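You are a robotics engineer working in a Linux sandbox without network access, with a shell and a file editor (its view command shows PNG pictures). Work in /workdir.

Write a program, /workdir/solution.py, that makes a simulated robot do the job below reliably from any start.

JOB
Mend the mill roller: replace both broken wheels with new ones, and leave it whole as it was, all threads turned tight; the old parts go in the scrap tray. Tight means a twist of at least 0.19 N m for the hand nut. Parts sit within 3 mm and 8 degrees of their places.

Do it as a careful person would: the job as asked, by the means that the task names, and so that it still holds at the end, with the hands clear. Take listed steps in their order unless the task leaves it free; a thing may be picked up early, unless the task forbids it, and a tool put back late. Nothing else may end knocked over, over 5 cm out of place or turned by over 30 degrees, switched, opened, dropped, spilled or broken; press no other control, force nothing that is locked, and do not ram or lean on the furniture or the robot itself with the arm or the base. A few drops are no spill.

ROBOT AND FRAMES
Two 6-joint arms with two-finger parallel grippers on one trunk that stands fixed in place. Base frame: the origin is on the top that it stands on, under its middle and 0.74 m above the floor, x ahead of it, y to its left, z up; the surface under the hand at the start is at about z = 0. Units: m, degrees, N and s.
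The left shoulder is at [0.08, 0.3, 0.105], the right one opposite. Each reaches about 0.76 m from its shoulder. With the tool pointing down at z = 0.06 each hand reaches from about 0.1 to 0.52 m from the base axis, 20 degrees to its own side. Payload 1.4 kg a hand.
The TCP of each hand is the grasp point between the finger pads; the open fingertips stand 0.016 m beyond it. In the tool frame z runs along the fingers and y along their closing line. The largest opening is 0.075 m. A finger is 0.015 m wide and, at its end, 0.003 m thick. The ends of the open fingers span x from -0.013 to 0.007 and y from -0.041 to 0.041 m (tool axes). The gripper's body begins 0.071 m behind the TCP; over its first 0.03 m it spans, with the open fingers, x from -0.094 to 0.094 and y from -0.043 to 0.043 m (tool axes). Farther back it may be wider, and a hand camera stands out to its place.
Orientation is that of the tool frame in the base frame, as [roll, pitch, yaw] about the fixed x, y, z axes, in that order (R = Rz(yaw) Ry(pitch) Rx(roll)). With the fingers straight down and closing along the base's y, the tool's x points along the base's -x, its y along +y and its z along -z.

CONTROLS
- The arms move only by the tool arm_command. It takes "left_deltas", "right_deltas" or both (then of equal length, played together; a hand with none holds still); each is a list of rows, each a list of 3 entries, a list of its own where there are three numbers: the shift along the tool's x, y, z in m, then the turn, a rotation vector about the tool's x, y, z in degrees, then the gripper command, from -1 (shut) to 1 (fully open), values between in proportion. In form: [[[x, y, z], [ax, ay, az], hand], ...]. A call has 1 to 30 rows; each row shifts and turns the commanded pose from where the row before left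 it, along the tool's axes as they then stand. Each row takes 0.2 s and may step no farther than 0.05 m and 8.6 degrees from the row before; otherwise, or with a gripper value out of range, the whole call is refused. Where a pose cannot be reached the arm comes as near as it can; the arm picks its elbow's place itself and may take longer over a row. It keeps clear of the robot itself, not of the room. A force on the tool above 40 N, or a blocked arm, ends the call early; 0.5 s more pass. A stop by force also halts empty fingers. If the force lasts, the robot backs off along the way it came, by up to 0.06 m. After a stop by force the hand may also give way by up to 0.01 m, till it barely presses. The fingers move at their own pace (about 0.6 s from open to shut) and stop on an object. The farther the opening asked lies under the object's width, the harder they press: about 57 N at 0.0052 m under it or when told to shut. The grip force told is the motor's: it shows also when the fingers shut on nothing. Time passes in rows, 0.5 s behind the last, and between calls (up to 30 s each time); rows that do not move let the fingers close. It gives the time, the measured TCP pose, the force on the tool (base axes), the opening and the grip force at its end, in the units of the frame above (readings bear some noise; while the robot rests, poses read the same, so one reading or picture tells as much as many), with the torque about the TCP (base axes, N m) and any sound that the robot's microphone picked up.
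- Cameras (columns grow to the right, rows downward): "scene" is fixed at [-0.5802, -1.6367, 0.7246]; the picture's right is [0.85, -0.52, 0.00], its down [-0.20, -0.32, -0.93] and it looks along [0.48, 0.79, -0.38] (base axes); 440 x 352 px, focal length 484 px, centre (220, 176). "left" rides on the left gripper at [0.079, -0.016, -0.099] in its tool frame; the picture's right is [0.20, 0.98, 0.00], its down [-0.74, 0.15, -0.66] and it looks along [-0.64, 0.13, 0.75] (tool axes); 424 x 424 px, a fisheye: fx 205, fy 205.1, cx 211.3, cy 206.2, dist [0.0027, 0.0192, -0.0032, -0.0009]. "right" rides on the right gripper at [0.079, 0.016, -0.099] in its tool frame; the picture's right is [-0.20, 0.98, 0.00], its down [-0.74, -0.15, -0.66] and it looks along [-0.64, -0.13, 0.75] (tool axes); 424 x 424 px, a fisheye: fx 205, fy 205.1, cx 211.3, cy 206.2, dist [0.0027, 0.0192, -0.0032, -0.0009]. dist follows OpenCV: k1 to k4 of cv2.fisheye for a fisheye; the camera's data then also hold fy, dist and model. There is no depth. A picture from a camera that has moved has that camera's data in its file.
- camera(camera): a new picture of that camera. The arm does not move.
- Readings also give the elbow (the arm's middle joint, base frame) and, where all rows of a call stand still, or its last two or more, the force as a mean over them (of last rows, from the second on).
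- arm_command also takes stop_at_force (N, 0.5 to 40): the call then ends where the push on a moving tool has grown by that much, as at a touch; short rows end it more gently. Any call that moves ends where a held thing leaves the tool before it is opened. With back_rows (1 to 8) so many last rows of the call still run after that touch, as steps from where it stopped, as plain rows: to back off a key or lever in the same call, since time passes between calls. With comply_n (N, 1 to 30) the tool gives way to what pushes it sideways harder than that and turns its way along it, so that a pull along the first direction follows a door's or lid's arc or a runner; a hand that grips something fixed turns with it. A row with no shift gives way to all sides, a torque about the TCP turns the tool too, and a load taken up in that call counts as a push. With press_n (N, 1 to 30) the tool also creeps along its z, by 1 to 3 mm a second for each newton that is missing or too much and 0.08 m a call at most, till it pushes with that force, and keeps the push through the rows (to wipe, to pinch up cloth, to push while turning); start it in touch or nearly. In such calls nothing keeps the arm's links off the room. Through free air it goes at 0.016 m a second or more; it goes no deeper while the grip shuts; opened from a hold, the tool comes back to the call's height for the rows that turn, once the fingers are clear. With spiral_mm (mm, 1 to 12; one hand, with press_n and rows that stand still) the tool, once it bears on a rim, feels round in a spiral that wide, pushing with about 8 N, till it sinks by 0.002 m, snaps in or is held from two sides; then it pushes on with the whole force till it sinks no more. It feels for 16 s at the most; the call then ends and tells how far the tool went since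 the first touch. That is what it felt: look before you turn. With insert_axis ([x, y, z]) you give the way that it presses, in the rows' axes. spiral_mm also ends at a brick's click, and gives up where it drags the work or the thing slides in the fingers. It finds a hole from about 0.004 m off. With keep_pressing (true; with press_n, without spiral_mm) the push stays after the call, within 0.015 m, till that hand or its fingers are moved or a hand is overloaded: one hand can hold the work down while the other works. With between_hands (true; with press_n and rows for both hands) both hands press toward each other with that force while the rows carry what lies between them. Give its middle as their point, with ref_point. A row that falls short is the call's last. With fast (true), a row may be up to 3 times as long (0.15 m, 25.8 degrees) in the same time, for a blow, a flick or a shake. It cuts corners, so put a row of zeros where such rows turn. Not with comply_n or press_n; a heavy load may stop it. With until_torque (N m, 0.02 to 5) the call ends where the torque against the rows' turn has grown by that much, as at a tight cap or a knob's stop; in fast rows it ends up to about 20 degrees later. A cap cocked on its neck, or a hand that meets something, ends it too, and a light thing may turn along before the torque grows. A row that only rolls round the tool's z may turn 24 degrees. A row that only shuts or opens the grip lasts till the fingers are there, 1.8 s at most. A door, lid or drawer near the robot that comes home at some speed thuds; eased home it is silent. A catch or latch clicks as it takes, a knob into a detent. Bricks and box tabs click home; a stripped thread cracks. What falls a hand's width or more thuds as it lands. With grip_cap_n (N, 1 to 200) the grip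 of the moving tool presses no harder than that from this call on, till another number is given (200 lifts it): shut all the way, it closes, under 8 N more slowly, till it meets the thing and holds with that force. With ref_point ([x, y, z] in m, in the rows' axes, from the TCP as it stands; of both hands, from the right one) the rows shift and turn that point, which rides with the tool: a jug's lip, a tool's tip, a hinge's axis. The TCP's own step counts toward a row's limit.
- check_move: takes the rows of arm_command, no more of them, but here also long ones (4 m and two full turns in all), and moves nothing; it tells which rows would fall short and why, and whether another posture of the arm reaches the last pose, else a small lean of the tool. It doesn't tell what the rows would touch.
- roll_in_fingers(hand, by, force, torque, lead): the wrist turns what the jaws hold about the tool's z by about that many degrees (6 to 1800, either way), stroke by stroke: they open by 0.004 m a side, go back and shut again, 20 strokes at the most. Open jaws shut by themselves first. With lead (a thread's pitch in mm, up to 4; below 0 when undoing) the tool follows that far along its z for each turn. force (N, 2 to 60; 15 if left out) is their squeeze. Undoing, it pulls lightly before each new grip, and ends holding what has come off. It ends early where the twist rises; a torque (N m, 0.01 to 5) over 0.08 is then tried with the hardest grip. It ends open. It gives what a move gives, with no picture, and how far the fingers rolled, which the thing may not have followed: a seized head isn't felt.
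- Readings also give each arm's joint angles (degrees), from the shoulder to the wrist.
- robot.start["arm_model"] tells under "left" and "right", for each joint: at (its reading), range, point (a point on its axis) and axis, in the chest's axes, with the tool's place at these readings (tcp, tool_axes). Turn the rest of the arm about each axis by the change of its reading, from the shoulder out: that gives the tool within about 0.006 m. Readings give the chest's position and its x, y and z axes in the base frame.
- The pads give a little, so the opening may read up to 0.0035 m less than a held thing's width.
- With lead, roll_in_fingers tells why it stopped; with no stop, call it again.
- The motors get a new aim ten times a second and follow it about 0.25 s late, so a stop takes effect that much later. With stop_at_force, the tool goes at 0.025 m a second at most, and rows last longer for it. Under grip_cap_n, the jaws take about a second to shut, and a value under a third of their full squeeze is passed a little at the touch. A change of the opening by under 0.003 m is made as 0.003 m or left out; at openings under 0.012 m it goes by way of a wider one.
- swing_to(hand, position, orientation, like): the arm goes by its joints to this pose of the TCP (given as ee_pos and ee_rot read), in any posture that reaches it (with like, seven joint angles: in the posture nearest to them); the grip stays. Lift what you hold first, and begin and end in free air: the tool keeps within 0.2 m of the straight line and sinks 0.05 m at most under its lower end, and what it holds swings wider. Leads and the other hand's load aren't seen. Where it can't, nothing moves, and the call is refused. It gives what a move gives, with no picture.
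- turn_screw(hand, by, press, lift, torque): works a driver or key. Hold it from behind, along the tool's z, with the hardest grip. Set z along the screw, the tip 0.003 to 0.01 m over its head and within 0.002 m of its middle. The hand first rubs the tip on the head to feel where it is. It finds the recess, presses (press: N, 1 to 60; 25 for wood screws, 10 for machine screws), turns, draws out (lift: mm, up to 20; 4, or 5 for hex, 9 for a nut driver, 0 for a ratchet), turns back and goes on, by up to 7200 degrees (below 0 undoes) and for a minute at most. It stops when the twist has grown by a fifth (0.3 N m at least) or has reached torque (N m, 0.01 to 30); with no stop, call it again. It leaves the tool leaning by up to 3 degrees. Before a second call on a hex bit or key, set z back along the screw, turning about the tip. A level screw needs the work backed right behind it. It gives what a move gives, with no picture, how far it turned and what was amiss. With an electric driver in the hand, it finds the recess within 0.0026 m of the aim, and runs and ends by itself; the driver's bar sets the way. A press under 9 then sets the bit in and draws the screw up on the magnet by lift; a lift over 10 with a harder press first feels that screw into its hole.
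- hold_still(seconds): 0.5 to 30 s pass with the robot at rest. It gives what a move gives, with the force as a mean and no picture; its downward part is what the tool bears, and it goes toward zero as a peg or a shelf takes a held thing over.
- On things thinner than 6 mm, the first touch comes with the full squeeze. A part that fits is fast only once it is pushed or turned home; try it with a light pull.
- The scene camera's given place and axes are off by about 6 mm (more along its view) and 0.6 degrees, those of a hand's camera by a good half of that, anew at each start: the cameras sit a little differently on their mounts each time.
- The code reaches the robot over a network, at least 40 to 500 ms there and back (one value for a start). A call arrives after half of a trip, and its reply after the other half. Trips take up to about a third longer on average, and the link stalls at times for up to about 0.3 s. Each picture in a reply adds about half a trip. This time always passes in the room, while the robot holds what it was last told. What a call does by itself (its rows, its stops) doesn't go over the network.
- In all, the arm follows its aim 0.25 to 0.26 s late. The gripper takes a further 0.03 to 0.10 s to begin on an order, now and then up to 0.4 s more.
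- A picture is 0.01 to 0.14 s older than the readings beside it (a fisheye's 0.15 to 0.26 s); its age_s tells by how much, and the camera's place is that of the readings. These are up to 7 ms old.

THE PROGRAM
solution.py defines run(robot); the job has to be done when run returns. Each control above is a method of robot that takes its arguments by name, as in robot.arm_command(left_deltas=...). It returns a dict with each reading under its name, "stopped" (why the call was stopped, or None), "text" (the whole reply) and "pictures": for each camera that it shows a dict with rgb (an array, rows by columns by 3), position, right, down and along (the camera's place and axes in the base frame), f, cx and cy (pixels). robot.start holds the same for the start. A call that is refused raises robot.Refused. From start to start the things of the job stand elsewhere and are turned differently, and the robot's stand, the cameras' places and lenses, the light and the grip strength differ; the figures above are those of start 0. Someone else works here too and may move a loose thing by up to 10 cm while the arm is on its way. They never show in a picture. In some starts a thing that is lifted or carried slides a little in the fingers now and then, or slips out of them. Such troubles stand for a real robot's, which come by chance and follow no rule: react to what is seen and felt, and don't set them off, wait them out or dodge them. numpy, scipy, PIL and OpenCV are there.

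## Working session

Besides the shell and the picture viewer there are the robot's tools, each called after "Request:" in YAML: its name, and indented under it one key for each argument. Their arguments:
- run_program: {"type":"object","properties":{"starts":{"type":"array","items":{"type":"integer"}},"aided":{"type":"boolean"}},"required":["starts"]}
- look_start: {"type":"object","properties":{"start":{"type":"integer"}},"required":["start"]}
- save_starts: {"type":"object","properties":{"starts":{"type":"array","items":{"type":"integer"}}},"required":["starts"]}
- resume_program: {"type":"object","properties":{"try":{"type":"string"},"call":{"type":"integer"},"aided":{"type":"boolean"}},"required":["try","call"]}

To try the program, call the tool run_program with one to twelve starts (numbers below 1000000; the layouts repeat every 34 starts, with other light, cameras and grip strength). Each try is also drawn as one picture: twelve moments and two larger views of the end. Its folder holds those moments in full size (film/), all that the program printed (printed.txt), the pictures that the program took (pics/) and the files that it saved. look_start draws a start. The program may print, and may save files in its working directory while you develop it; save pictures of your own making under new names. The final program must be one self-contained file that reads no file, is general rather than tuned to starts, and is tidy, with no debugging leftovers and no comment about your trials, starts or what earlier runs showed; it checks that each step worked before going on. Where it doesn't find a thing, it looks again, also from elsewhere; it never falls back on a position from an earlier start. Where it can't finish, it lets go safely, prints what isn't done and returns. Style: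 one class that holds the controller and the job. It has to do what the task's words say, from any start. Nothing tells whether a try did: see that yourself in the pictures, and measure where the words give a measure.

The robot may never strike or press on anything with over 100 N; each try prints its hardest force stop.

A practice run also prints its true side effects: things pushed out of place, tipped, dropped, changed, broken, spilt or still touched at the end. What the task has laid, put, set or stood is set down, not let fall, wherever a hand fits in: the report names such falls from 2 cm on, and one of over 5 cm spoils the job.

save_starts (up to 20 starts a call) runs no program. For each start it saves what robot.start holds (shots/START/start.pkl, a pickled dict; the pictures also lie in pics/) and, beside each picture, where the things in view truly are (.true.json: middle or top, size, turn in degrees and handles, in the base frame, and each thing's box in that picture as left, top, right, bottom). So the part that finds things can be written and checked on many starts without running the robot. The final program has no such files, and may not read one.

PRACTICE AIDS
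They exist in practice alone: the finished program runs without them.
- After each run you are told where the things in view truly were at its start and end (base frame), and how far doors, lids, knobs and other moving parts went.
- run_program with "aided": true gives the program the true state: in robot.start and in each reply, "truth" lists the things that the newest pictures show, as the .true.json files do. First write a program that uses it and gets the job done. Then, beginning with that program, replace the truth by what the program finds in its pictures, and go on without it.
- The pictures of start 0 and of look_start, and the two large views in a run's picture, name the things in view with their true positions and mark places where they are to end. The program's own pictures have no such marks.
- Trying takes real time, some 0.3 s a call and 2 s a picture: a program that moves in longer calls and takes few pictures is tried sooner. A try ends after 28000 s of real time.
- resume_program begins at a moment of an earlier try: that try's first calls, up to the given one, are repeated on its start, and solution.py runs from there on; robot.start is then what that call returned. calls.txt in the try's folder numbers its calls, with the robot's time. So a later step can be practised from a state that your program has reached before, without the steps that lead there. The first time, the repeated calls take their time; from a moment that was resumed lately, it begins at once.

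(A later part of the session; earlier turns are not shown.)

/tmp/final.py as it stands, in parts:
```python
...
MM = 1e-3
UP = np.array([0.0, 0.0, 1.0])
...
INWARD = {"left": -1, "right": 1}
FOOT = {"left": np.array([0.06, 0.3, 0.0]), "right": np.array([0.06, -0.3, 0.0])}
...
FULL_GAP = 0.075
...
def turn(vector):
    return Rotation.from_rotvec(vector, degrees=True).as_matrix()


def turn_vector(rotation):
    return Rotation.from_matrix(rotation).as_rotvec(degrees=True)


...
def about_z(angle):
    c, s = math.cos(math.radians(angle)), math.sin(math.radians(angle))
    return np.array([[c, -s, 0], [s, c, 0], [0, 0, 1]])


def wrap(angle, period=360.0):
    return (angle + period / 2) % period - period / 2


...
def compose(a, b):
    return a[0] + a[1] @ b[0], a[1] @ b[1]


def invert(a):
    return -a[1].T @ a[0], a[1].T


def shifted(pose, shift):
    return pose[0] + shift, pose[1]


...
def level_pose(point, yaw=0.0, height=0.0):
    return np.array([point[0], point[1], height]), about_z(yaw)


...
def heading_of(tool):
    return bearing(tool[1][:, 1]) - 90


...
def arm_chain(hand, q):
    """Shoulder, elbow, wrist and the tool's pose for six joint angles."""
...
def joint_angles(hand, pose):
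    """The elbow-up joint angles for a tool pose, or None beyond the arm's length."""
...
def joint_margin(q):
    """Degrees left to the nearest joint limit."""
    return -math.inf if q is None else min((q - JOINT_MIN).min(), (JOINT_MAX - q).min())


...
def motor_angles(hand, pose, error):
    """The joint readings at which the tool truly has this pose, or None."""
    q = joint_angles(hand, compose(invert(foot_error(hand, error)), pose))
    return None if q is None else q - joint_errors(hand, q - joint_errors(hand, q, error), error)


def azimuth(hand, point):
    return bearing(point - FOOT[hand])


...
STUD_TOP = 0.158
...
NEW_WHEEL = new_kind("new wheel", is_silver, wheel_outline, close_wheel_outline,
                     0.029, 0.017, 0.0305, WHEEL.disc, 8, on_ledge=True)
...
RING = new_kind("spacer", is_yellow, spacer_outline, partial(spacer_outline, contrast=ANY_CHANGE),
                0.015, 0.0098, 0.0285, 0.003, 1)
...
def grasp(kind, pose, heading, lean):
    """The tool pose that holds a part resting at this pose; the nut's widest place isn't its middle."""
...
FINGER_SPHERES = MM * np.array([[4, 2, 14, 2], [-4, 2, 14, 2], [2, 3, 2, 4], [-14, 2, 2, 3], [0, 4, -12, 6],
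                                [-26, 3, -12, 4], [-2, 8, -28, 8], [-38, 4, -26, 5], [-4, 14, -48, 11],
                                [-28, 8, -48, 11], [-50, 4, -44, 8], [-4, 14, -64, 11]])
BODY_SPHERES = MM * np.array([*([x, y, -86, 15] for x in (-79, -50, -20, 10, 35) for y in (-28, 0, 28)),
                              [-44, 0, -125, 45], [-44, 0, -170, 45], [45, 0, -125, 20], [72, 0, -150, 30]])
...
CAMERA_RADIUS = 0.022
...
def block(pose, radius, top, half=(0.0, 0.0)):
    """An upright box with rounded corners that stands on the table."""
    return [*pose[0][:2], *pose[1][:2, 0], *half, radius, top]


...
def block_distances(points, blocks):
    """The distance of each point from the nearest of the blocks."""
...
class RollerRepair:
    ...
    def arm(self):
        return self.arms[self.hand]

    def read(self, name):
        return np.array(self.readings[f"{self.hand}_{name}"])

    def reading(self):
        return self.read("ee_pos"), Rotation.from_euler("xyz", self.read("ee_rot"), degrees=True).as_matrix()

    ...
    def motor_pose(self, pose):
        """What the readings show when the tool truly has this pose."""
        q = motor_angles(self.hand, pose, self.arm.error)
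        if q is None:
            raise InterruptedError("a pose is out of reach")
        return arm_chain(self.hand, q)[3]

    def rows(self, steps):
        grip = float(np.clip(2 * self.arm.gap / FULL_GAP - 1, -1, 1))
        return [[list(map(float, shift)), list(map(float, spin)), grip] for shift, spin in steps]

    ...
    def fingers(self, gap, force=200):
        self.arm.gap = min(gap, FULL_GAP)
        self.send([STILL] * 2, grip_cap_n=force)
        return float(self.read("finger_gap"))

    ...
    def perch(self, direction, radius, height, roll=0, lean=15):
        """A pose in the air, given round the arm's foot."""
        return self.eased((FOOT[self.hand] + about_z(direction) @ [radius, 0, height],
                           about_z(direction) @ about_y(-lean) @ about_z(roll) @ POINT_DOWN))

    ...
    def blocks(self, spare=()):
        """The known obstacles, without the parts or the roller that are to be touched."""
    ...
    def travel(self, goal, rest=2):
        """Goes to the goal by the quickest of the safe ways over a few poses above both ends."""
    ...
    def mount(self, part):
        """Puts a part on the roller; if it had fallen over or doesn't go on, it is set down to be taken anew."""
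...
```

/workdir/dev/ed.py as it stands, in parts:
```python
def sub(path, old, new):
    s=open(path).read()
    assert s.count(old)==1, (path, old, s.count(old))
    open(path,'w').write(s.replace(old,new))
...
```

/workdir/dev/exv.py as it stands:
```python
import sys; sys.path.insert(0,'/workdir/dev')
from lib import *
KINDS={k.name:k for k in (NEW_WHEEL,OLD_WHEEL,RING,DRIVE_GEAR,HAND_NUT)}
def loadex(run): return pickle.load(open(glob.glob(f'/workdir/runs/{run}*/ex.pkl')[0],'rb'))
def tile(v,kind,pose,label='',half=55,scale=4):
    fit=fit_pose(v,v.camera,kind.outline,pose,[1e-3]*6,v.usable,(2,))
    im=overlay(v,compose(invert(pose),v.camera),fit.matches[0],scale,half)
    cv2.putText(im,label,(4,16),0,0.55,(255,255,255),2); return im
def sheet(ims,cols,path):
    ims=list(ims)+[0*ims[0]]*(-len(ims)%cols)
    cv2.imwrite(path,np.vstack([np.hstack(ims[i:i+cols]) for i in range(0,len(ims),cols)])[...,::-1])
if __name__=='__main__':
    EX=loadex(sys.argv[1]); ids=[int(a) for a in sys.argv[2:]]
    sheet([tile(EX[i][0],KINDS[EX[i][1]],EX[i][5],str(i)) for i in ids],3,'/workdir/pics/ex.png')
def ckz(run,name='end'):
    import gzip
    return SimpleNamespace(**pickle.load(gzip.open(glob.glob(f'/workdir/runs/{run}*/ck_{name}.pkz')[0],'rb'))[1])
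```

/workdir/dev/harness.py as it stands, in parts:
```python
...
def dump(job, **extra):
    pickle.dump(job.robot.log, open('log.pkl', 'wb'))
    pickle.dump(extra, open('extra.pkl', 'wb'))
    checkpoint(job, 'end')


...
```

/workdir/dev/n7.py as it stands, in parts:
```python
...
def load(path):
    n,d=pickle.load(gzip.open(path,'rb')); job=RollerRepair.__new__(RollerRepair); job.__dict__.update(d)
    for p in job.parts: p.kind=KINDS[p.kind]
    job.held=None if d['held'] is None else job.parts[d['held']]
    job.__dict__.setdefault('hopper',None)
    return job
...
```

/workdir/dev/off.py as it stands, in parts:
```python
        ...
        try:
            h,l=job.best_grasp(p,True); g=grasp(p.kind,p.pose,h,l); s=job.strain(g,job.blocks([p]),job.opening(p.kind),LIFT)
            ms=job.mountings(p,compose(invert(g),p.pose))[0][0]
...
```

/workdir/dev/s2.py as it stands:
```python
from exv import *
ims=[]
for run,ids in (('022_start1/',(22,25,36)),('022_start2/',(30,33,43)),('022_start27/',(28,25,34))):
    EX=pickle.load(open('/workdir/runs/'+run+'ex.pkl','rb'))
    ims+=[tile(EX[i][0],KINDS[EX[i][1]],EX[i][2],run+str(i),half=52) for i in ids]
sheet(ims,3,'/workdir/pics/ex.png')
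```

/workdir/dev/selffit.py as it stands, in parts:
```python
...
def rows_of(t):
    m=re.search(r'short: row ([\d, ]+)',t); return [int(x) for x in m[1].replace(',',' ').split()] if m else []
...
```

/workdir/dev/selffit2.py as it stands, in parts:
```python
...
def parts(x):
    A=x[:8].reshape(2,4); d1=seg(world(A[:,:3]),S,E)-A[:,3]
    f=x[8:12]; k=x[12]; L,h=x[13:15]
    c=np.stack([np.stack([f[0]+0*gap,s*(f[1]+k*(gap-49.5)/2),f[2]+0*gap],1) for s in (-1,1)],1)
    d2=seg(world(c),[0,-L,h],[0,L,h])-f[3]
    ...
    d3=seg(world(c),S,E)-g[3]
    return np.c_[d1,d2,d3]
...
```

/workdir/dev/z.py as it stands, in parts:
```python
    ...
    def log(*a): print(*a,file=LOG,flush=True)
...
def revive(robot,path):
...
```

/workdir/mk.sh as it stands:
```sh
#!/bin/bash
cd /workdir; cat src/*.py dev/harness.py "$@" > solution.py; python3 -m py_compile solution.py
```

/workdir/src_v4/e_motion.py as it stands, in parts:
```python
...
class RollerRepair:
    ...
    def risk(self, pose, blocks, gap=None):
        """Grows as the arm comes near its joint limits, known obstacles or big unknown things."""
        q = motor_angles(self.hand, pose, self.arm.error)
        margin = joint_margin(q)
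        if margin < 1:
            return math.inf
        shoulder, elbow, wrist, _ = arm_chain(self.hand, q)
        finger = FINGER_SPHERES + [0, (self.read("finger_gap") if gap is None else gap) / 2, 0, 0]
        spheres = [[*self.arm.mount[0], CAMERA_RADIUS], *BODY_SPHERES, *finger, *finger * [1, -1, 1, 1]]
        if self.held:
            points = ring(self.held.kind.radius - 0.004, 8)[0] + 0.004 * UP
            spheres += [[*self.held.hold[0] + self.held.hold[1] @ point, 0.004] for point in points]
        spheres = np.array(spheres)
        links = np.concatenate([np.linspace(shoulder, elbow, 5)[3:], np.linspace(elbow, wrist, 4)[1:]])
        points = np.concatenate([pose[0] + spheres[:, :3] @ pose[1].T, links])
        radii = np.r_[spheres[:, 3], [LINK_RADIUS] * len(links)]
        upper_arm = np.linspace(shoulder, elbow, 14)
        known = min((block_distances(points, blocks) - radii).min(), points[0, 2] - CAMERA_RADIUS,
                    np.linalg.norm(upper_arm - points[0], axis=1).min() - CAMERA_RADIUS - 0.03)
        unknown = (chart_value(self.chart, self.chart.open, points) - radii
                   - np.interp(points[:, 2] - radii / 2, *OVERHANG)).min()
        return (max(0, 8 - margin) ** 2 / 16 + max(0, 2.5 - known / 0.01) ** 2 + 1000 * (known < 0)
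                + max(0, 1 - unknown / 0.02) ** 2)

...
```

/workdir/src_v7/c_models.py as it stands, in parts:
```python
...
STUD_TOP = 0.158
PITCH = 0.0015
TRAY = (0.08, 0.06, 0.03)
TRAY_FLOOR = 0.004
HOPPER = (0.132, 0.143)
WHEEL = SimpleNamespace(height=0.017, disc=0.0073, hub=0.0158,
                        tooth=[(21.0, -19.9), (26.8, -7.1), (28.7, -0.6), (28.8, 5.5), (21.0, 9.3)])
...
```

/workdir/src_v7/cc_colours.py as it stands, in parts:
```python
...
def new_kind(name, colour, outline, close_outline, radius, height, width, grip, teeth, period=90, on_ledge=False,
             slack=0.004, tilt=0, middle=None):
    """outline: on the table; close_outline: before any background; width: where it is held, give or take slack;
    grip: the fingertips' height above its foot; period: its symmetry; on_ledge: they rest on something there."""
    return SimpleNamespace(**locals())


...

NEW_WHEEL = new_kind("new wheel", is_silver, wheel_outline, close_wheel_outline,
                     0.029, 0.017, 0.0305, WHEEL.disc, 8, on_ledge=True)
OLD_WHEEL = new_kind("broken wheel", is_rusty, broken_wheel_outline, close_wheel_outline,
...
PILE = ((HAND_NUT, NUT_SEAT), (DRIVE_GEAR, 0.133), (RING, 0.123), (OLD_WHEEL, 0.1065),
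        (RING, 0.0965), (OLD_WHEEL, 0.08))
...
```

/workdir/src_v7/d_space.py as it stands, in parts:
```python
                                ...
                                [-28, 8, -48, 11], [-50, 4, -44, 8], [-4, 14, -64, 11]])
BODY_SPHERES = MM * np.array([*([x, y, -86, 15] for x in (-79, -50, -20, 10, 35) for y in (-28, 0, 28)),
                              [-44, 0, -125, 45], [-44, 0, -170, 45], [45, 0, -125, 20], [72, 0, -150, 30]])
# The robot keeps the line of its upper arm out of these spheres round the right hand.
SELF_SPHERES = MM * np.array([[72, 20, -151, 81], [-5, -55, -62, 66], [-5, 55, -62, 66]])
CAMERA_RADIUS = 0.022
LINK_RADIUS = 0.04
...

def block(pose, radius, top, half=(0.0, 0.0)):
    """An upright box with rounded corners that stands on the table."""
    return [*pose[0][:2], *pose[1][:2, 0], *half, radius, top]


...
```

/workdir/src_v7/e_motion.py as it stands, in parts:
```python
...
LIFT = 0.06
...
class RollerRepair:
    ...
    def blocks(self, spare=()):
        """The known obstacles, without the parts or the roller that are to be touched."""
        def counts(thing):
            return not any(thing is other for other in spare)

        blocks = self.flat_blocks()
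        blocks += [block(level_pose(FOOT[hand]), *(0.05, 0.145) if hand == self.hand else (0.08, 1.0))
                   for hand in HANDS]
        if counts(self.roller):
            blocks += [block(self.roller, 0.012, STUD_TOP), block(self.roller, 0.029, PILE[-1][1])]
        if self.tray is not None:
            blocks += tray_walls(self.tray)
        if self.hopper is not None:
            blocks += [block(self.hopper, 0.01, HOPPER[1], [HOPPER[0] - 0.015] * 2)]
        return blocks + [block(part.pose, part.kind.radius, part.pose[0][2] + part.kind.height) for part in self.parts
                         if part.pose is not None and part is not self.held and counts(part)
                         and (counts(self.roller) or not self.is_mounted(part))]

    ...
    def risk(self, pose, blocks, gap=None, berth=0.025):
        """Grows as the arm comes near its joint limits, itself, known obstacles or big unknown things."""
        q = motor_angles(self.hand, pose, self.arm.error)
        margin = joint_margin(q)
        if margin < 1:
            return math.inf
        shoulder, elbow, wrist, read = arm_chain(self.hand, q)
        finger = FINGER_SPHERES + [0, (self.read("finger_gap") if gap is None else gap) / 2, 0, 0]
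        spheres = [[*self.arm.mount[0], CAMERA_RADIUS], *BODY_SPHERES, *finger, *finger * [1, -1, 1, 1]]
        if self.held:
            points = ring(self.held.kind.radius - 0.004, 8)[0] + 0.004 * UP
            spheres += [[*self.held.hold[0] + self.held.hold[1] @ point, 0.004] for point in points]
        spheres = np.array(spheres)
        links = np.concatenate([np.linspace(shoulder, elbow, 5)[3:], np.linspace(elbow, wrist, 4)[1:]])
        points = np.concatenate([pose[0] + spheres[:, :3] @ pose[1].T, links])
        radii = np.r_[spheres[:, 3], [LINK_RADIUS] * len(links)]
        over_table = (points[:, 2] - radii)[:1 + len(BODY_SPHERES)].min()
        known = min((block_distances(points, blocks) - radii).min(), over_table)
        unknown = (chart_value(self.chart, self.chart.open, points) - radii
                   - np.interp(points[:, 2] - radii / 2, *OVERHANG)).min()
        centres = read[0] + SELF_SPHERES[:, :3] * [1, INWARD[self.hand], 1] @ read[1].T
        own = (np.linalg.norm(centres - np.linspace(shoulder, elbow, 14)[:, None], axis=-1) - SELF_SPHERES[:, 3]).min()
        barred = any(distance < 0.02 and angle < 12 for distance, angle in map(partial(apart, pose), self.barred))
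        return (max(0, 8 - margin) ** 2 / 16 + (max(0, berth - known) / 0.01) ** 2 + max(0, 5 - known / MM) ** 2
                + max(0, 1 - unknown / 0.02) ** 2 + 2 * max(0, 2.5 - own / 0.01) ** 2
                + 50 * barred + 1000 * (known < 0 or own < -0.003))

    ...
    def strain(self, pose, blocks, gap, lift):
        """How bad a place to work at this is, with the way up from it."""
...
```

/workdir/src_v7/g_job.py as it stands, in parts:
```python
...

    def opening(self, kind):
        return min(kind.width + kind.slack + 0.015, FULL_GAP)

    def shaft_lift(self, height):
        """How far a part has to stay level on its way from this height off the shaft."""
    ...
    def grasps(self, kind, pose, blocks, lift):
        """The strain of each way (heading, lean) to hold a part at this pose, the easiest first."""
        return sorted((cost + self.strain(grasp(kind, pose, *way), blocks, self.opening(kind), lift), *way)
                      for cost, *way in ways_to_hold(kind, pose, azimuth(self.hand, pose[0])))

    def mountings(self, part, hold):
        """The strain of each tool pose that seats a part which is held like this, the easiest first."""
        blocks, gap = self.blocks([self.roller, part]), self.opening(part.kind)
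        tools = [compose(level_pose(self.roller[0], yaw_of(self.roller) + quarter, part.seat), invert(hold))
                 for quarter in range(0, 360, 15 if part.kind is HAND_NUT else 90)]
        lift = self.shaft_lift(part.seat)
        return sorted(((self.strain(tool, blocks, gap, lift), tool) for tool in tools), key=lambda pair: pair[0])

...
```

```bash
cd /workdir && cat > /tmp/s7.py <<'E'
exec(open("/tmp/s2.py").read().rsplit("\nif __name__",1)[0])
d='/workdir/runs/033_start426'
job=load(d+'/ck_mount6_283.pkz'); part=job.parts[6]; blocks=job.blocks([part])
place=np.array([0.134,-0.2055,0.0]); az=azimuth('right',place)
stack=[block(job.roller,0.012,STUD_TOP),block(job.roller,0.016,0.08),block(job.roller,0.029,0.061)]
names=['cam']+['b%d'%i for i in range(len(BODY_SPHERES))]+['f%d'%i for i in range(24)]
def cl(t,gap,b):
    finger = FINGER_SPHERES + [0, gap / 2, 0, 0]
    S=np.array([[*job.arm.mount[0], CAMERA_RADIUS], *BODY_SPHERES, *finger, *finger * [1, -1, 1, 1]])
    D=(block_distances(t[0]+S[:,:3]@t[1].T,b)-S[:,3])/MM; return D.min(),names[D.argmin()]
for gap in (0.0495,0.04):
  print('base stack plate\n    '+'|'.join('%14d'%l for l in range(-30,20,5)))
  for roll in [*range(-112,-71,8),-56,-48,-40]:
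    row=[]
    for lean in range(-30,20,5):
        g=grasp(NEW_WHEEL,level_pose(place),az+roll,lean)
        c=[min(cl(shifted(g,z*UP),gap,b) for z in np.arange(0,0.061,0.01)) for b in ([blocks[7]],stack,[blocks[3]])]
        row.append('%3.0f %3.0f%-4s%3.0f'%(c[0][0],*c[1],c[2][0]))
    print('%4d'%roll+'|'.join(row))
E
python3 /tmp/s7.py; grep -n "" runs/033_start426/calls.txt | sed -n 300,306p; ls runs/033_start426/film
```

```text
base stack plate
               -30|           -25|           -20|           -15|           -10|            -5|             0|             5|            10|            15
-112 12   2f8    1| 12   4f8    2| 13   6f8    3| 14   8f9    4| 16   8f9    5| 17  10f9    5| 16  12f9    5| 18  15f9    5| 19  18f9    5| 18  20f7    5
-104 17  -1f8    1| 17   1f9    2| 17   1f9    3| 17   2f9    4| 18   4f9    5| 19   7f9    6| 21   9f10   7| 22  12f10   7| 23  15f10   7| 24  18f7    7
 -96 23  -6f9    1| 22  -6f9    2| 21  -4f9    3| 20  -2f9    4| 20   0f10   5| 20   1f10   6| 20   4f10   7| 21   8f10   9| 22  11b2    9| 23  13b2    9
 -88 29 -12f9    1| 27 -10f9    2| 26  -9f10   3| 24  -8f10   4| 22  -7f10   5| 21  -4f10   7| 21   0f10   8| 20   2b2   10| 20   3b2   12| 21   8b2   12
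 -80 34 -19f10   1| 31 -18f10   3| 28 -17f10   4| 26 -15f10   5| 25 -10f10   6| 24  -6b2    8| 22  -9b2    9| 20  -7b2   11| 19  -2b2   13| 19   6b2   15
 -72 39 -25f10   3| 34 -23f10   4| 30 -21b15   5| 26 -22b15   7| 24 -19b15   8| 22 -19b2    9| 21 -19b2   11| 21 -12b2   13| 19  -3b2   15| 17   7b2   17
 -56 45 -35b15   6| 41 -42b15   8| 34 -46b15  11| 28 -42b15  12| 22 -33b15  13| 17 -22b15  14| 13 -12b1   16| 10  -4b1   18|  8   4b1   20|  7  14b1   22
 -48 48 -39b15   6| 45 -48b15   8| 38 -55b15  11| 30 -46b15  12| 23 -35b15  13| 17 -24b1   14| 11 -16b1   16|  6  -7b1   18|  2   3b1   20| -1  13b1   22
 -40 50 -33b15   6| 43 -39b15   7| 36 -43b15   8| 30 -39b15   9| 25 -31b15  10| 17 -21b15  12| 10 -10b0   13|  4  -3b0   15| -2   5b0   17| -6  14b0   19
base stack plate
               -30|           -25|           -20|           -15|           -10|            -5|             0|             5|            10|            15
-112 16   7f8    2| 17   8f8    3| 18  10f8    4| 18  12f8    5| 19  13f9    6| 17  14f9    7| 16  16f9    8| 18  19f9    9| 19  22f9    9| 18  24f7    9
-104 22   3f8    2| 21   6f9    3| 21   6f9    4| 22   7f9    5| 22   8f9    6| 23  11f9    7| 22  14f10   8| 22  16f10  10| 23  19f10  11| 24  19b2   11
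 -96 27  -2f9    2| 26  -1f9    3| 25   0f9    4| 25   2f9    5| 24   5f10   6| 24   6f10   7| 25   8f10   9| 26  12f10  10| 25  11b2   12| 25  13b2   12
 -88 30  -8f9    2| 28  -6f9    3| 27  -4f10   4| 27  -4f10   6| 27  -3f10   7| 26  -1f10   8| 25   3b2    9| 25   2b2   11| 25   3b2   13| 25   8b2   15
 -80 34 -14f10   3| 31 -14f10   4| 28 -13f10   5| 26 -11f10   7| 25 -10b15   8| 25  -6b2    9| 26  -9b2   10| 25  -7b2   12| 24  -2b2   14| 23   6b2   16
 -72 39 -22f10   5| 34 -20f10   6| 30 -21b15   7| 26 -22b15   8| 24 -19b15   9| 22 -19b2   10| 21 -19b2   12| 21 -12b2   14| 22  -3b2   16| 21   7b2   18
 -56 48 -35b15   6| 41 -42b15   8| 34 -46b15  11| 28 -42b15  12| 22 -33b15  13| 17 -22b15  15| 13 -12b1   16| 10  -4b1   18|  8   4b1   20|  7  14b1   22
 -48 51 -39b15   6| 45 -48b15   8| 38 -55b15  11| 30 -46b15  12| 23 -35b15  13| 17 -24b1   15| 11 -16b1   16|  6  -7b1   18|  2   3b1   20| -1  13b1   22
 -40 50 -33b15   6| 43 -39b15   7| 36 -43b15   9| 30 -39b15  10| 25 -31b15  11| 17 -21b15  12| 10 -10b0   14|  4  -3b0   16| -2   5b0   18| -6  14b0   20
300:300 529.8 s arm_command
301:301 530.9 s arm_command
302:302 535.2 s arm_command
303:303 535.3 s camera
304:304 541.9 s arm_command
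305:305 542.9 s arm_command
306:306 550.6 s arm_command
00_0s.png
01_24s.png
02_51s.png
03_88s.png
04_113s.png
05_142s.png
06_187s.png
07_237s.png
08_296s.png
09_415s.png
10_515s.png
11_611s.png
```

```bash
cd /workdir && cat > /tmp/s8.py <<'E'
exec(open('/workdir/dev/n7.py').read().split("\nif __name__")[0])
res=[]
for d in sorted(glob.glob('/workdir/runs/03[13]_start*')):
    if not glob.glob(d+'/log.pkl'): continue
    job=load(d+'/ck_end.pkz'); L=pickle.load(open(d+'/log.pkl','rb')); h=job.hand
    prev=None
    for e in L[30:]:
        if e['call'][0]!='arm_command' or h+'_deltas' not in e['call'][1]: continue
        job.readings=e; now=job.reading(); rows=e['call'][1][h+'_deltas']
        if prev is not None and abs(job.read('finger_gap')-0.0495)<0.002 and 'press_n' not in e['call'][1] and not e['stopped'] and not any('reach' in k for k in e):
            p=prev
            for r in rows: p=compose(p,(np.array(r[0]),turn(r[1])))
            if prev[0][2]-p[0][2]>0.015 and max(np.linalg.norm(r[0]) for r in rows)<0.0125 and (p[0][2]<0.036 or 0.1<p[0][2]<0.14) and np.linalg.norm((prev[0]-p[0])[:2])<0.01:
                res.append((p[0][2]/MM,*(compose(invert(p),now)[0]/MM),wrap(heading_of(p)-azimuth(h,p[0]))))
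        prev=now
res=np.array(res)
for m in (res[:,0]<50,res[:,0]>50):
    print(m.sum(),'|x|',np.percentile(abs(res[m,1]),[50,90,100]),'|y|',np.percentile(abs(res[m,2]),[50,90,100]))
print(res[np.argsort(-abs(res[:,2]))[:6]])
E
python3 /tmp/s8.py
```

```text
68 |x| [0.5 1.2 2.6] |y| [0.4 1.1 1.4]
60 |x| [1.  2.6 3.4] |y| [0.5 1.1 1.6]
[[133.8  -1.2   1.6   1.2  -2.3]
 [111.2   1.7  -1.6  -0.8 -30.2]
 [118.2  -0.8   1.6   0.8   6.8]
 [114.5   0.8   1.5  -0.9   3.8]
 [ 20.5   0.4   1.4   0.5   9.3]
 [ 25.9  -1.    1.3   0.6  17.6]]
```

```bash
cd /workdir && cat > dev/t9.py <<'E'
def run(robot):
    job=revive(robot,'/workdir/runs/033_start426/ck_mount6_275.pkz')
    place=np.array([0.134,-0.2055,0.0]); az=azimuth('right',place)
    job.fingers(0.0415)
    job.travel(job.perch(az,0.17,0.24))
    def check(poses):
        path=[job.reading()]+poses; mv=[compose(invert(a),b) for a,b in zip(path,path[1:])]
        return robot.check_move(right_deltas=job.rows([(s,turn_vector(t)) for s,t in mv]))
    out=[]
    def column(g,zs,tag):
        poses=[shifted(g,z*UP) for z in zs]
        poses=[p for p in poses if joint_margin(motor_angles('right',p,job.arm.error))>1]
        if len(poses)<4: return
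        mp=[job.motor_pose(p) for p in poses]
        out.append((*tag,mp,check(mp)['text'],job.arm.gap/MM))
    for lean in range(-25,25,5):
        for roll in range(-112,-60,6):
            column(grasp(NEW_WHEEL,level_pose(place),az+roll,lean),(0.09,0.075,0.06,0.05,0.04,0.03,0.02,0.01,0.0),(roll,lean))
    rng=np.random.default_rng(3)
    for gap in (0.0415,0.03,0.066):
        job.fingers(gap); n=len(out)
        while len(out)<n+250:
            dirn=rng.uniform(-60,100); p=FOOT['right']+about_z(dirn)@[rng.uniform(.105,.17),0,0]
            if np.linalg.norm(p)<0.17: continue
            column(grasp(RING,level_pose(p),dirn+rng.uniform(-110,110),rng.uniform(-20,35)),np.arange(0.14,-0.001,-0.01),(None,None))
    pickle.dump(out,open('chk.pkl','wb')); print(len(out))
E
./mk.sh dev/z.py dev/t9.py
```

```text
(no output)
```

Request:
resume_program:
  try: "033_start426"
  call: 275

```text
start 426: the program ran to its end; ended at 569 s after 844 calls; force stops 0; side effects: none; picture: runs/035_start426/film.png
truly, at the start (base frame, m): crusher wheel middle [0.225, -0.2, 0.034], turned -90.0 degrees; spacer middle [0.225, -0.2, 0.048], turned -90.0 degrees; crusher wheel middle [0.225, -0.2, 0.061], turned -90.0 degrees; spacer middle [0.225, -0.2, 0.075], turned -90.0 degrees; crusher wheel middle [0.134, -0.204, 0.009], turned -57.0 degrees; spacer middle [0.225, -0.2, 0.101], turned -90.0 degrees; crusher wheel middle [0.27, -0.032, 0.009], turned 5.0 degrees; spacer middle [0.225, -0.2, 0.128], turned -90.0 degrees; drive gear middle [0.225, -0.2, 0.141], turned -90.0 degrees; hand nut middle [0.223, -0.2, 0.163], turned -90.0 degrees; broken wheel middle [0.225, -0.2, 0.088], turned -90.0 degrees; broken wheel middle [0.225, -0.2,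 0.115], turned -90.0 degrees; scrap top [0.19, -0.5, 0.004], turned -90.0 degrees; apple mill hopper middle [0.5, 0.24, 0.072], turned -82.0 degrees; leaflet middle [0.422, -0.556, 0.133], turned -75.0 degrees; scrap tray middle [0.19, -0.5, 0.015], turned -90.0 degrees
truly, at the end (base frame, m): crusher wheel middle [0.225, -0.2, 0.035], turned -90.0 degrees; spacer middle [0.225, -0.2, 0.048], turned -90.0 degrees; crusher wheel middle [0.225, -0.2, 0.061], turned -90.0 degrees; spacer middle [0.225, -0.2, 0.075], turned -90.0 degrees; crusher wheel middle [0.134, -0.204, 0.009], turned -57.0 degrees; spacer middle [0.119, 0.037, 0.005], turned -40.0 degrees; crusher wheel middle [0.27, -0.032, 0.009], turned 5.0 degrees; spacer middle [0.411, -0.205, 0.005], turned -105.0 degrees; drive gear middle [0.099, -0.082, 0.008], turned -55.0 degrees; hand nut middle [0.177, -0.043, 0.014], turned -132.0 degrees; broken wheel middle [0.189, -0.465, 0.013], turned 158.0 degrees; broken wheel middle [0.191, -0.537, 0.013], turned 164.0 degrees; scrap top [0.19, -0.5, 0.004], turned -90.0 degrees; scrap tray middle [0.19, -0.5, 0.015], turned -90.0 degrees; apple mill hopper middle [0.5, 0.24, 0.072], turned -82.0 degrees
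839
```

```bash
cd /workdir && cat > dev/selffit3.py <<'E'
exec(open("/workdir/dev/selffit.py").read().rsplit("\nif __name__",1)[0])
def data():
    D=[]
    A=[(p,t,0,75) for p,t in pickle.load(open('/workdir/runs/023_start0/cm.pkl','rb')) if not t.startswith('REF')]
    for k,f in enumerate(sorted(glob.glob('/workdir/runs/*/chk.pkl'))): A+=[(o[2],o[3],1+k,o[4] if len(o)>4 else 49.5) for o in pickle.load(open(f,'rb'))]
    for poses,t,src,gap in A:
        bad=rows_of(t)
        if 1 in bad: continue
        if bad and "robot's body" not in t: continue
        first=bad[0]-1 if bad else len(poses)
        for i,p in enumerate(poses):
            if i>first or (bad and i<first-3) or (not bad and p[0][2]>0.09): continue
            if np.linalg.norm((p[0]-FOOT['right'])[:2])>0.2 or np.linalg.norm(p[0][:2])<0.17: continue
            q=joint_angles('right',p); s,e,w,r=arm_chain('right',q)
            D.append(((r[0]-FOOT['right'])/MM,r[1],(s-FOOT['right'])/MM,(e-FOOT['right'])/MM,(i+1) in bad,src,gap))
    return [np.array(x) for x in zip(*D)]
P,R,S,E,y,src,gap=data(); print(len(y),y.sum())
def seg(c,a,b):
    a=np.broadcast_to(a,P.shape)[:,None]; d=np.broadcast_to(b,P.shape)[:,None]-a; t=np.clip(((c-a)*d).sum(-1)/(d*d).sum(-1),0,1)
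    return np.linalg.norm(c-a-t[...,None]*d,axis=-1)
def world(c): return P[:,None]+np.broadcast_to(c,(len(P),*c.shape[-2:]))@R.transpose(0,2,1)
def pair(f,k): return world(np.stack([np.stack([f[0]+0*gap,s*(f[1]+k*gap/2),f[2]+0*gap],1) for s in (-1,1)],1))
def parts(x):
    d1=seg(world(x[None,:3]),S,E)-x[3]
    d2=seg(pair(x[4:7],1),[0,-x[8],x[9]],[0,x[8],x[9]])-x[7]
    d3=seg(pair(x[10:13],1),S,E)-x[13]
    return np.c_[d1,d2,d3] if len(x)==14 else np.c_[d1,d2,d3,seg(world(x[None,14:17]),S,E)-x[17]]
def err(x,s): return (np.logaddexp(0,-parts(x).min(1)*np.where(y,-1,1)/s)*np.where(y,2,1)).sum()*s
if __name__=='__main__':
  rng=np.random.default_rng(1)
  for trial in range(6):
    x=np.r_[72,20,-148,78, -6,5,-18,62,70,38, -8,8,-60,68]
    if trial>1: x=np.r_[x,-40,0,-110,100]
    x=x+rng.normal(size=len(x))*5
    for s in (3,1): x=minimize(err,x,(s,),method='BFGS',options=dict(maxiter=100)).x
    e=err(x,1); D=parts(x); d=D.min(1); w=(d<0)!=y
    print('loss %.0f wrong'%e,np.bincount(src[w]),np.percentile(d[y],[90,99,100]),np.percentile(d[~y],[0,1]),x.round().tolist(),np.bincount(D.argmin(1)[y]),flush=True)
E
time python3 dev/selffit3.py
cat > /tmp/s5.py <<'E'
exec(open("/workdir/dev/selffit.py").read().rsplit("\nif __name__",1)[0])
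out=pickle.load(open('/workdir/runs/035_start426/chk.pkl','rb'))
T={(r,l):''.join('X' if i+1 in rows_of(t) else '.' for i in range(len(mp))) for r,l,mp,t,g in out}
print('     '+' '.join('%9d'%l for l in range(-25,25,5)))
for roll in range(-112,-60,6): print('%4d '%roll+' '.join('%9s'%T.get((roll,l),'') for l in range(-25,25,5)))
E
python3 /tmp/s5.py
```

```text
6700 707
loss 1924 wrong [142 109 202] [ 2.1 10.9 33.5] [-13.9  -3. ] [73.0, 20.0, -146.0, 78.0, -6.0, -2.0, -15.0, 66.0, 68.0, 39.0, -9.0, 7.0, -59.0, 71.0] [299 106 123 105  74]
loss 1924 wrong [142 109 202] [ 2.1 10.9 33.5] [-13.9  -3. ] [73.0, 20.0, -146.0, 78.0, -6.0, -2.0, -15.0, 66.0, 68.0, 39.0, -9.0, 7.0, -59.0, 71.0] [299 106 123 105  74]
loss 1924 wrong [142 109 202] [ 2.1 10.9 33.5] [-13.9  -3. ] [73.0, 20.0, -146.0, 78.0, -6.0, -2.0, -15.0, 66.0, 68.0, 39.0, -9.0, 7.0, -59.0, 71.0, -39.0, 5.0, -116.0, 86.0] [299 106 123 105  74]
loss 1890 wrong [137 104 200] [ 2.  10.7 33.5] [-13.8  -2.9] [73.0, 20.0, -146.0, 78.0, -6.0, -2.0, -15.0, 67.0, 68.0, 39.0, -8.0, 8.0, -58.0, 70.0, 27.0, -56.0, -126.0, 22.0] [297 107 124 101  74   4]
loss 1836 wrong [130  91 201] [ 1.8 11.4 19.5] [-13.9  -2.9] [73.0, 20.0, -146.0, 78.0, -5.0, -2.0, -15.0, 65.0, 68.0, 40.0, -6.0, 11.0, -58.0, 67.0, -54.0, 3.0, -102.0, 112.0] [300  94 120  91  61  41]
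loss 1723 wrong [137 116 205] [ 1.9  8.3 15.4] [-11.2  -3.1] [75.0, 20.0, -136.0, 73.0, -5.0, -1.0, -15.0, 65.0, 68.0, 40.0, -9.0, 7.0, -59.0, 71.0, -76.0, 4.0, -305.0, 201.0] [289 106 118 105  78  11]
           -25       -20       -15       -10        -5         0         5        10        15        20
-112 .....XXXX ....XXXXX ....XXXXX ....XXXXX .....XXXX .....XXXX .....XXXX  .....XXX  ......XX          
-106 ......... ......... ......... ........X .......XX ......XXX .......XX .......XX  ......XX   .....XX
-100 ......... ......... ......... ......... ........X ........X .......XX .......XX .......XX  ......XX
 -94 ......... ......... ......... ......... ......... ........X ........X .......XX .......XX  ......XX
 -88 ......... ......... ......... ......... ......... ......... ........X ........X .......XX .......XX
 -82 ......... ......... ......... ......... ......... ......... ......... ........X .......XX .......XX
 -76 ......... ......... ......... ......... ......... ......... ......... ......... ........X .......XX
 -70 ......... ......... ......... ......... ......... ......... ......... ......... .......X. .....XXXX
 -64 ......... ......... ......... ......... ......... ......... ......... ......... ......XXX .....XXXX
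real	1m47.983s
user	1m48.073s
sys	0m0.064s
```

```bash
cd /workdir && python3 - <<'E'
exec(open('dev/ed.py').read())
sub('src/d_space.py','''# The robot keeps the line of its upper arm out of these spheres round the right hand.
SELF_SPHERES = MM * np.array([[72, 20, -151, 81], [-5, -55, -62, 66], [-5, 55, -62, 66]])
''','''# The robot keeps the line of its upper arm out of a sphere round the right hand's camera and one round
# each shut finger's drive, and the line of its foot out of one round each finger.
CAMERA_ZONE, DRIVE_ZONE, FINGER_ZONE = MM * np.array([[73, 20, -146, 78], [-9, 7, -59, 71], [-6, -2, -15, 66]])
FOOT_LINE = MM * np.linspace([0, -68, 39], [0, 68, 39], 9)
''')
sub('src/d_space.py','''def block(pose''','''def own_clearance(hand, q, gap):
    """How far the hand is from where the robot would stop it, to keep it clear of its own arm."""
    shoulder, elbow, _, (tcp, axes) = arm_chain(hand, q)
    upper_arm = np.linspace(shoulder, elbow, 14)
    pairs = [(CAMERA_ZONE * [1, INWARD[hand], 1, 1], upper_arm)]
    pairs += [((zone + [0, gap / 2, 0, 0]) * [1, side, 1, 1], line) for side in (-1, 1)
              for zone, line in ((DRIVE_ZONE, upper_arm), (FINGER_ZONE, FOOT[hand] + FOOT_LINE))]
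    return min(np.linalg.norm(tcp + axes @ zone[:3] - line, axis=1).min() - zone[3] for zone, line in pairs)


def block(pose''')
sub('src/e_motion.py','''        shoulder, elbow, wrist, read = arm_chain(self.hand, q)
        finger = FINGER_SPHERES + [0, (self.read("finger_gap") if gap is None else gap) / 2, 0, 0]
''','''        shoulder, elbow, wrist, _ = arm_chain(self.hand, q)
        gap = self.read("finger_gap") if gap is None else gap
        finger = FINGER_SPHERES + [0, gap / 2, 0, 0]
''')
sub('src/e_motion.py','''        centres = read[0] + SELF_SPHERES[:, :3] * [1, INWARD[self.hand], 1] @ read[1].T
        own = (np.linalg.norm(centres - np.linspace(shoulder, elbow, 14)[:, None], axis=-1) - SELF_SPHERES[:, 3]).min()
''','''        own = own_clearance(self.hand, q, gap)
''')
sub('src/e_motion.py','*(0.05, 0.145) if','*(0.055, 0.145) if')
sub('src/e_motion.py','''            blocks += [block(self.roller, 0.012, STUD_TOP), block(self.roller, 0.029, PILE[-1][1])]
''','''            blocks += [block(self.roller, *size) for size in BARE_ROLLER]
''')
sub('src/c_models.py','''PITCH = 0.0015
''','''PITCH = 0.0015
# The radius and top of the shaft, and of the spacers and the wheels that stay on it.
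BARE_ROLLER = ((0.012, STUD_TOP), (0.016, 0.08), (0.029, 0.061))
''')
# opening as a property of the kind
sub('src/cc_colours.py','''             slack=0.004, tilt=0, middle=None):
    """outline: on the table; close_outline: before any background; width: where it is held, give or take slack;
    grip: the fingertips' height above its foot; period: its symmetry; on_ledge: they rest on something there."""
    return SimpleNamespace(**locals())
''','''             slack=0.004, room=0.015, tilt=0, middle=None):
    """outline: on the table; close_outline: before any background; width: where it is held, give or take slack;
    room: how much wider the fingers come down round it; grip: the fingertips' height above its foot;
    period: its symmetry; on_ledge: the fingertips rest on something there."""
    return SimpleNamespace(**locals(), opening=min(width + slack + room, FULL_GAP))
''')
sub('src/cc_colours.py','''NEW_WHEEL = new_kind("new wheel", is_silver, wheel_outline, close_wheel_outline,
                     0.029, 0.017, 0.0305, WHEEL.disc, 8, on_ledge=True)''','''NEW_WHEEL = new_kind("new wheel", is_silver, wheel_outline, close_wheel_outline,
                     0.029, 0.017, 0.0305, WHEEL.disc, 8, on_ledge=True, room=0.007)''')
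sub('src/g_job.py','''    def opening(self, kind):
        return min(kind.width + kind.slack + 0.015, FULL_GAP)

''','')
s=open('src/g_job.py').read().replace('self.opening(kind)','kind.opening').replace('self.opening(part.kind)','part.kind.opening'); open('src/g_job.py','w').write(s)
for f in ('/tmp/o1.py',):
    s=open(f).read().replace('job.opening(p.kind)','p.kind.opening'); open(f,'w').write(s)
E
grep -n "opening" src/*.py | cut -c1-140
cat > /tmp/s9.py <<'E'
exec(open('/workdir/dev/n7.py').read().split("\nif __name__")[0])
d='/workdir/runs/033_start426'
job=load(d+'/ck_mount6_283.pkz'); job.barred=[]; part=job.parts[6]; blocks=job.blocks([part])
place=np.array([0.134,-0.2055,0.0]); az=azimuth('right',place)
out=pickle.load(open('/workdir/runs/035_start426/chk.pkl','rb'))
T={(r,l):('X' if 'body' in t else '.')+'%3.0f'%(min(own_clearance('right',joint_angles('right',p),0.0415) for p in mp)/MM)+'%5.0f'%min(999,job.strain(grasp(NEW_WHEEL,level_pose(place),az+r,l),blocks,0.0415,LIFT)) for r,l,mp,t,g in out if r is not None}
print('     '+' '.join('%9d'%l for l in range(-25,25,5)))
for roll in range(-112,-60,6): print('%4d '%roll+' '.join('%9s'%T.get((roll,l),'') for l in range(-25,25,5)))
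for s,h,l in job.grasps(part.kind,part.pose,blocks,LIFT)[:12]:
    g=grasp(part.kind,part.pose,h,l); m=job.mountings(part,compose(invert(g),part.pose))[0][0]
    print('s %.1f m %.1f roll %.0f lean %d'%(s,m,wrap(h-azimuth('right',g[0])),l))
E
python3 /tmp/s9.py
```

```text
src/cc_colours.py:65:    return SimpleNamespace(**locals(), opening=min(width + slack + room, FULL_GAP))
src/d_space.py:45:    other = ndimage.binary_opening(chart.seen & ~is_table(chart.tint), np.ones((2, 2)))
src/d_space.py:71:    labels, count = ndimage.label(ndimage.binary_opening(chart.seen & is_red(chart.tint), np.ones((2, 2))))
src/e_motion.py:63:        """Plays (shift, turn) steps with the present opening; tells why they were stopped, if so."""
src/g_job.py:10:        return sorted((cost + self.strain(grasp(kind, pose, *way), blocks, kind.opening, lift), *way)
src/g_job.py:15:        blocks, gap = self.blocks([self.roller, part]), part.kind.opening
src/g_job.py:54:                self.fingers(kind.opening)
src/g_job.py:69:        self.fingers(part.kind.opening)
src/g_job.py:76:        self.fingers(part.kind.opening)
src/g_job.py:118:            options.append((self.strain(tool, blocks, kind.opening, LIFT) + retaking, tool))
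           -25       -20       -15       -10        -5         0         5        10        15        20
-112 X -1   48 X -1   42 X -2   40 X -2   39 X -3  999 X -4  999 X -5  999 X -5  999 X -6  999          
-106 .  2   42 .  1   37 .  0   35 X -1   35 X -2   36 X -3   36 X -4  999 X -5  999 X -5  999 X -6  999
-100 .  5   44 .  4   39 .  2   33 .  1   32 X -0   33 X -1   34 X -2   35 X -4  999 X -5  999 X -6  999
 -94 .  7  999 .  6  999 .  5   48 .  3   39 .  2   36 X  0   32 X -1   34 X -3   36 X -4  999 X -5  999
 -88 . 10  999 .  8  999 .  7  999 .  5  999 .  4  999 .  2   43 X  0   61 X -1   43 X -3   36 X -4  999
 -82 . 12  999 . 11  999 .  9  999 .  7  999 .  6  999 .  4  999 .  2  999 X  0  999 X -2   37 X -3  999
 -76 . 15  999 . 13  999 . 11  999 . 10  999 .  8  999 .  6  999 .  4  999 .  2  999 X -0   36 X -2   38
 -70 . 17  999 . 15  999 . 14  999 . 12  999 . 10  999 .  8  999 .  6  999 .  3  999 X  1   33 X -1   38
 -64 . 19  999 . 18  999 . 16  999 . 14  999 . 12  999 . 10  999 .  7  999 .  4   70 X  1   30 X -2   39
s 30.4 m 0.2 roll -63 lean 15
s 32.0 m 0.2 roll -70 lean 15
s 33.5 m 0.4 roll -57 lean 10
s 34.8 m 0.1 roll -76 lean 15
s 35.8 m 1.2 roll -98 lean 5
s 36.0 m inf roll -92 lean 0
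s 36.4 m 0.0 roll -88 lean 15
s 36.5 m 0.1 roll -93 lean 10
s 36.5 m 1.0 roll -92 lean 5
s 36.5 m inf roll -98 lean 0
s 36.6 m 0.0 roll -82 lean 15
s 37.3 m 0.2 roll -63 lean 10
```

```bash
cd /workdir && python3 - <<'E'
exec(open('dev/ed.py').read())
sub('src/e_motion.py','*(0.055, 0.145) if','*(0.052, 0.145) if')
sub('src/d_space.py','[x, y, -86, 15]','[x, y, -86, 18]')
sub('src/e_motion.py','own < -0.003','own < 0.0015')
E
python3 /tmp/s9.py; python3 /tmp/o1.py > /tmp/o1_after2.txt; diff /tmp/o1_before.txt /tmp/o1_after2.txt | grep '^>'
```

```text
           -25       -20       -15       -10        -5         0         5        10        15        20
-112 X -1  999 X -1  999 X -2  999 X -2  999 X -3  999 X -4  999 X -5  999 X -5  999 X -6  999          
-106 .  2   42 .  1  999 .  0  999 X -1  999 X -2  999 X -3  999 X -4  999 X -5  999 X -5  999 X -6  999
-100 .  5   44 .  4   39 .  2   33 .  1  999 X -0  999 X -1  999 X -2  999 X -4  999 X -5  999 X -6  999
 -94 .  7  999 .  6  999 .  5   49 .  3   40 .  2   37 X  0  999 X -1  999 X -3  999 X -4  999 X -5  999
 -88 . 10  999 .  8  999 .  7  999 .  5  999 .  4  999 .  2  999 X  0  999 X -1  999 X -3  999 X -4  999
 -82 . 12  999 . 11  999 .  9  999 .  7  999 .  6  999 .  4  999 .  2  999 X  0  999 X -2  999 X -3  999
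 -76 . 15  999 . 13  999 . 11  999 . 10  999 .  8  999 .  6  999 .  4  999 .  2  999 X -0  999 X -2  999
 -70 . 17  999 . 15  999 . 14  999 . 12  999 . 10  999 .  8  999 .  6  999 .  3  999 X  1  999 X -1  999
 -64 . 19  999 . 18  999 . 16  999 . 14  999 . 12  999 . 10  999 .  7  999 .  4  999 X  1  999 X -2  999
s 30.4 m 0.2 roll -63 lean 15
s 34.1 m 0.1 roll -70 lean 15
s 41.1 m inf roll -96 lean -10
s 50.2 m inf roll -96 lean -15
s 53.2 m 0.4 roll -57 lean 10
s 53.8 m inf roll -91 lean -5
s 56.0 m 0.3 roll -57 lean 15
s 1036.6 m 1.2 roll -98 lean 5
s 1037.1 m 0.3 roll -99 lean 10
s 1037.3 m 0.1 roll -94 lean 15
s 1037.3 m inf roll -98 lean 0
s 1037.7 m 1.5 roll -104 lean 5
> 2 r0.25 roll    0 lean  20 s   0.8 m   0.4 | r0.39 roll   -4 lean  15 s   0.0 m   0.0 
> 3 r0.15 roll  -37 lean  10 s   1.9 m   0.8 | r0.31 roll  -11 lean  15 s   0.1 m   0.0 
> 5 r0.38 roll   30 lean  15 s   0.6 m   0.0 | r0.46 roll  -13 lean  15 s   0.1 m   0.2 
> 8 r0.27 roll  -11 lean  15 s   0.2 m   0.3 | r0.36 roll   14 lean  15 s   0.1 m   0.1 
> 10 r0.27 roll   16 lean  15 s   0.2 m   0.4 | r0.53 roll    9 lean  20 s   0.1 m   0.0 
> 14 r0.32 roll   -3 lean  15 s   0.0 m   0.4 | r0.25 roll    1 lean  15 s   0.1 m   0.1 
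> 16 r0.26 roll   13 lean  15 s   0.1 m   0.0 | r0.15 roll  -47 lean  15 s   2.2 m   0.6 
> 18 r0.12 roll  -61 lean  15 s  20.4 m   0.2 | r0.34 roll  -11 lean  15 s   0.1 m   0.0 
> 20 r0.44 roll  -17 lean  20 s   0.4 m   0.1    <-- was r0.44 roll   -5 lean  15 s   0.0 m   0.0
> 25 r0.30 roll  -14 lean  15 s   0.1 m   0.1 | r0.53 roll    1 lean  25 s   0.0 m   0.8 
> 26 r0.47 roll  -21 lean  15 s   0.3 m   0.3 | r0.16 roll  -38 lean  15 s   1.2 m   0.0 
> 27 r0.19 roll  -30 lean  20 s   1.2 m   0.2 | r0.45 roll   -2 lean  15 s   0.0 m   0.0 
> 32 r0.50 roll  -37 lean  15 s   2.9 m   0.1 | r0.20 roll   41 lean  25 s   1.8 m   0.6 
> 143 r0.52 roll  -12 lean  20 s   1.8 m   4.9 | r0.22 roll  -51 lean  15 s   5.3 m   3.8 
> 177 r0.52 roll  -12 lean  20 s   1.8 m   4.9 | r0.22 roll  -51 lean  15 s   5.3 m   3.8 
```

```bash
cd /workdir && ls && wc -l src/*.py && cat mk.sh && cat dev/r2.py && cat src/*.py > /tmp/final.py && python3 dev/lint.py /tmp/final.py
```

```text
__pycache__
dev
mk.sh
pics
runs
shots
solution.py
src
src_v4
src_v5
src_v6
src_v7
start0
summ.py
  202 src/a_geometry.py
  202 src/b_edges.py
  181 src/c_models.py
  149 src/cc_colours.py
   67 src/cd_calibration.py
  154 src/d_space.py
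  244 src/e_motion.py
  174 src/f_seeing.py
  443 src/g_job.py
 1816 total
#!/bin/bash
cd /workdir; cat src/*.py dev/harness.py "$@" > solution.py; python3 -m py_compile solution.py
def run(robot):
    job=revive(robot,CK)
    try:
        part=job.parts[PART]
        print(job.persist(partial(getattr(job,STEP),part)), job.persist(job.withdraw))
    except Exception: print(traceback.format_exc()[-900:])
    finally: finish(job)
unused: ['__init__']
dups: []
unused in finger_outline {'eye'}
unused in broken_wheel_outline {'eye'}
1817 lines; long: []
[]
```

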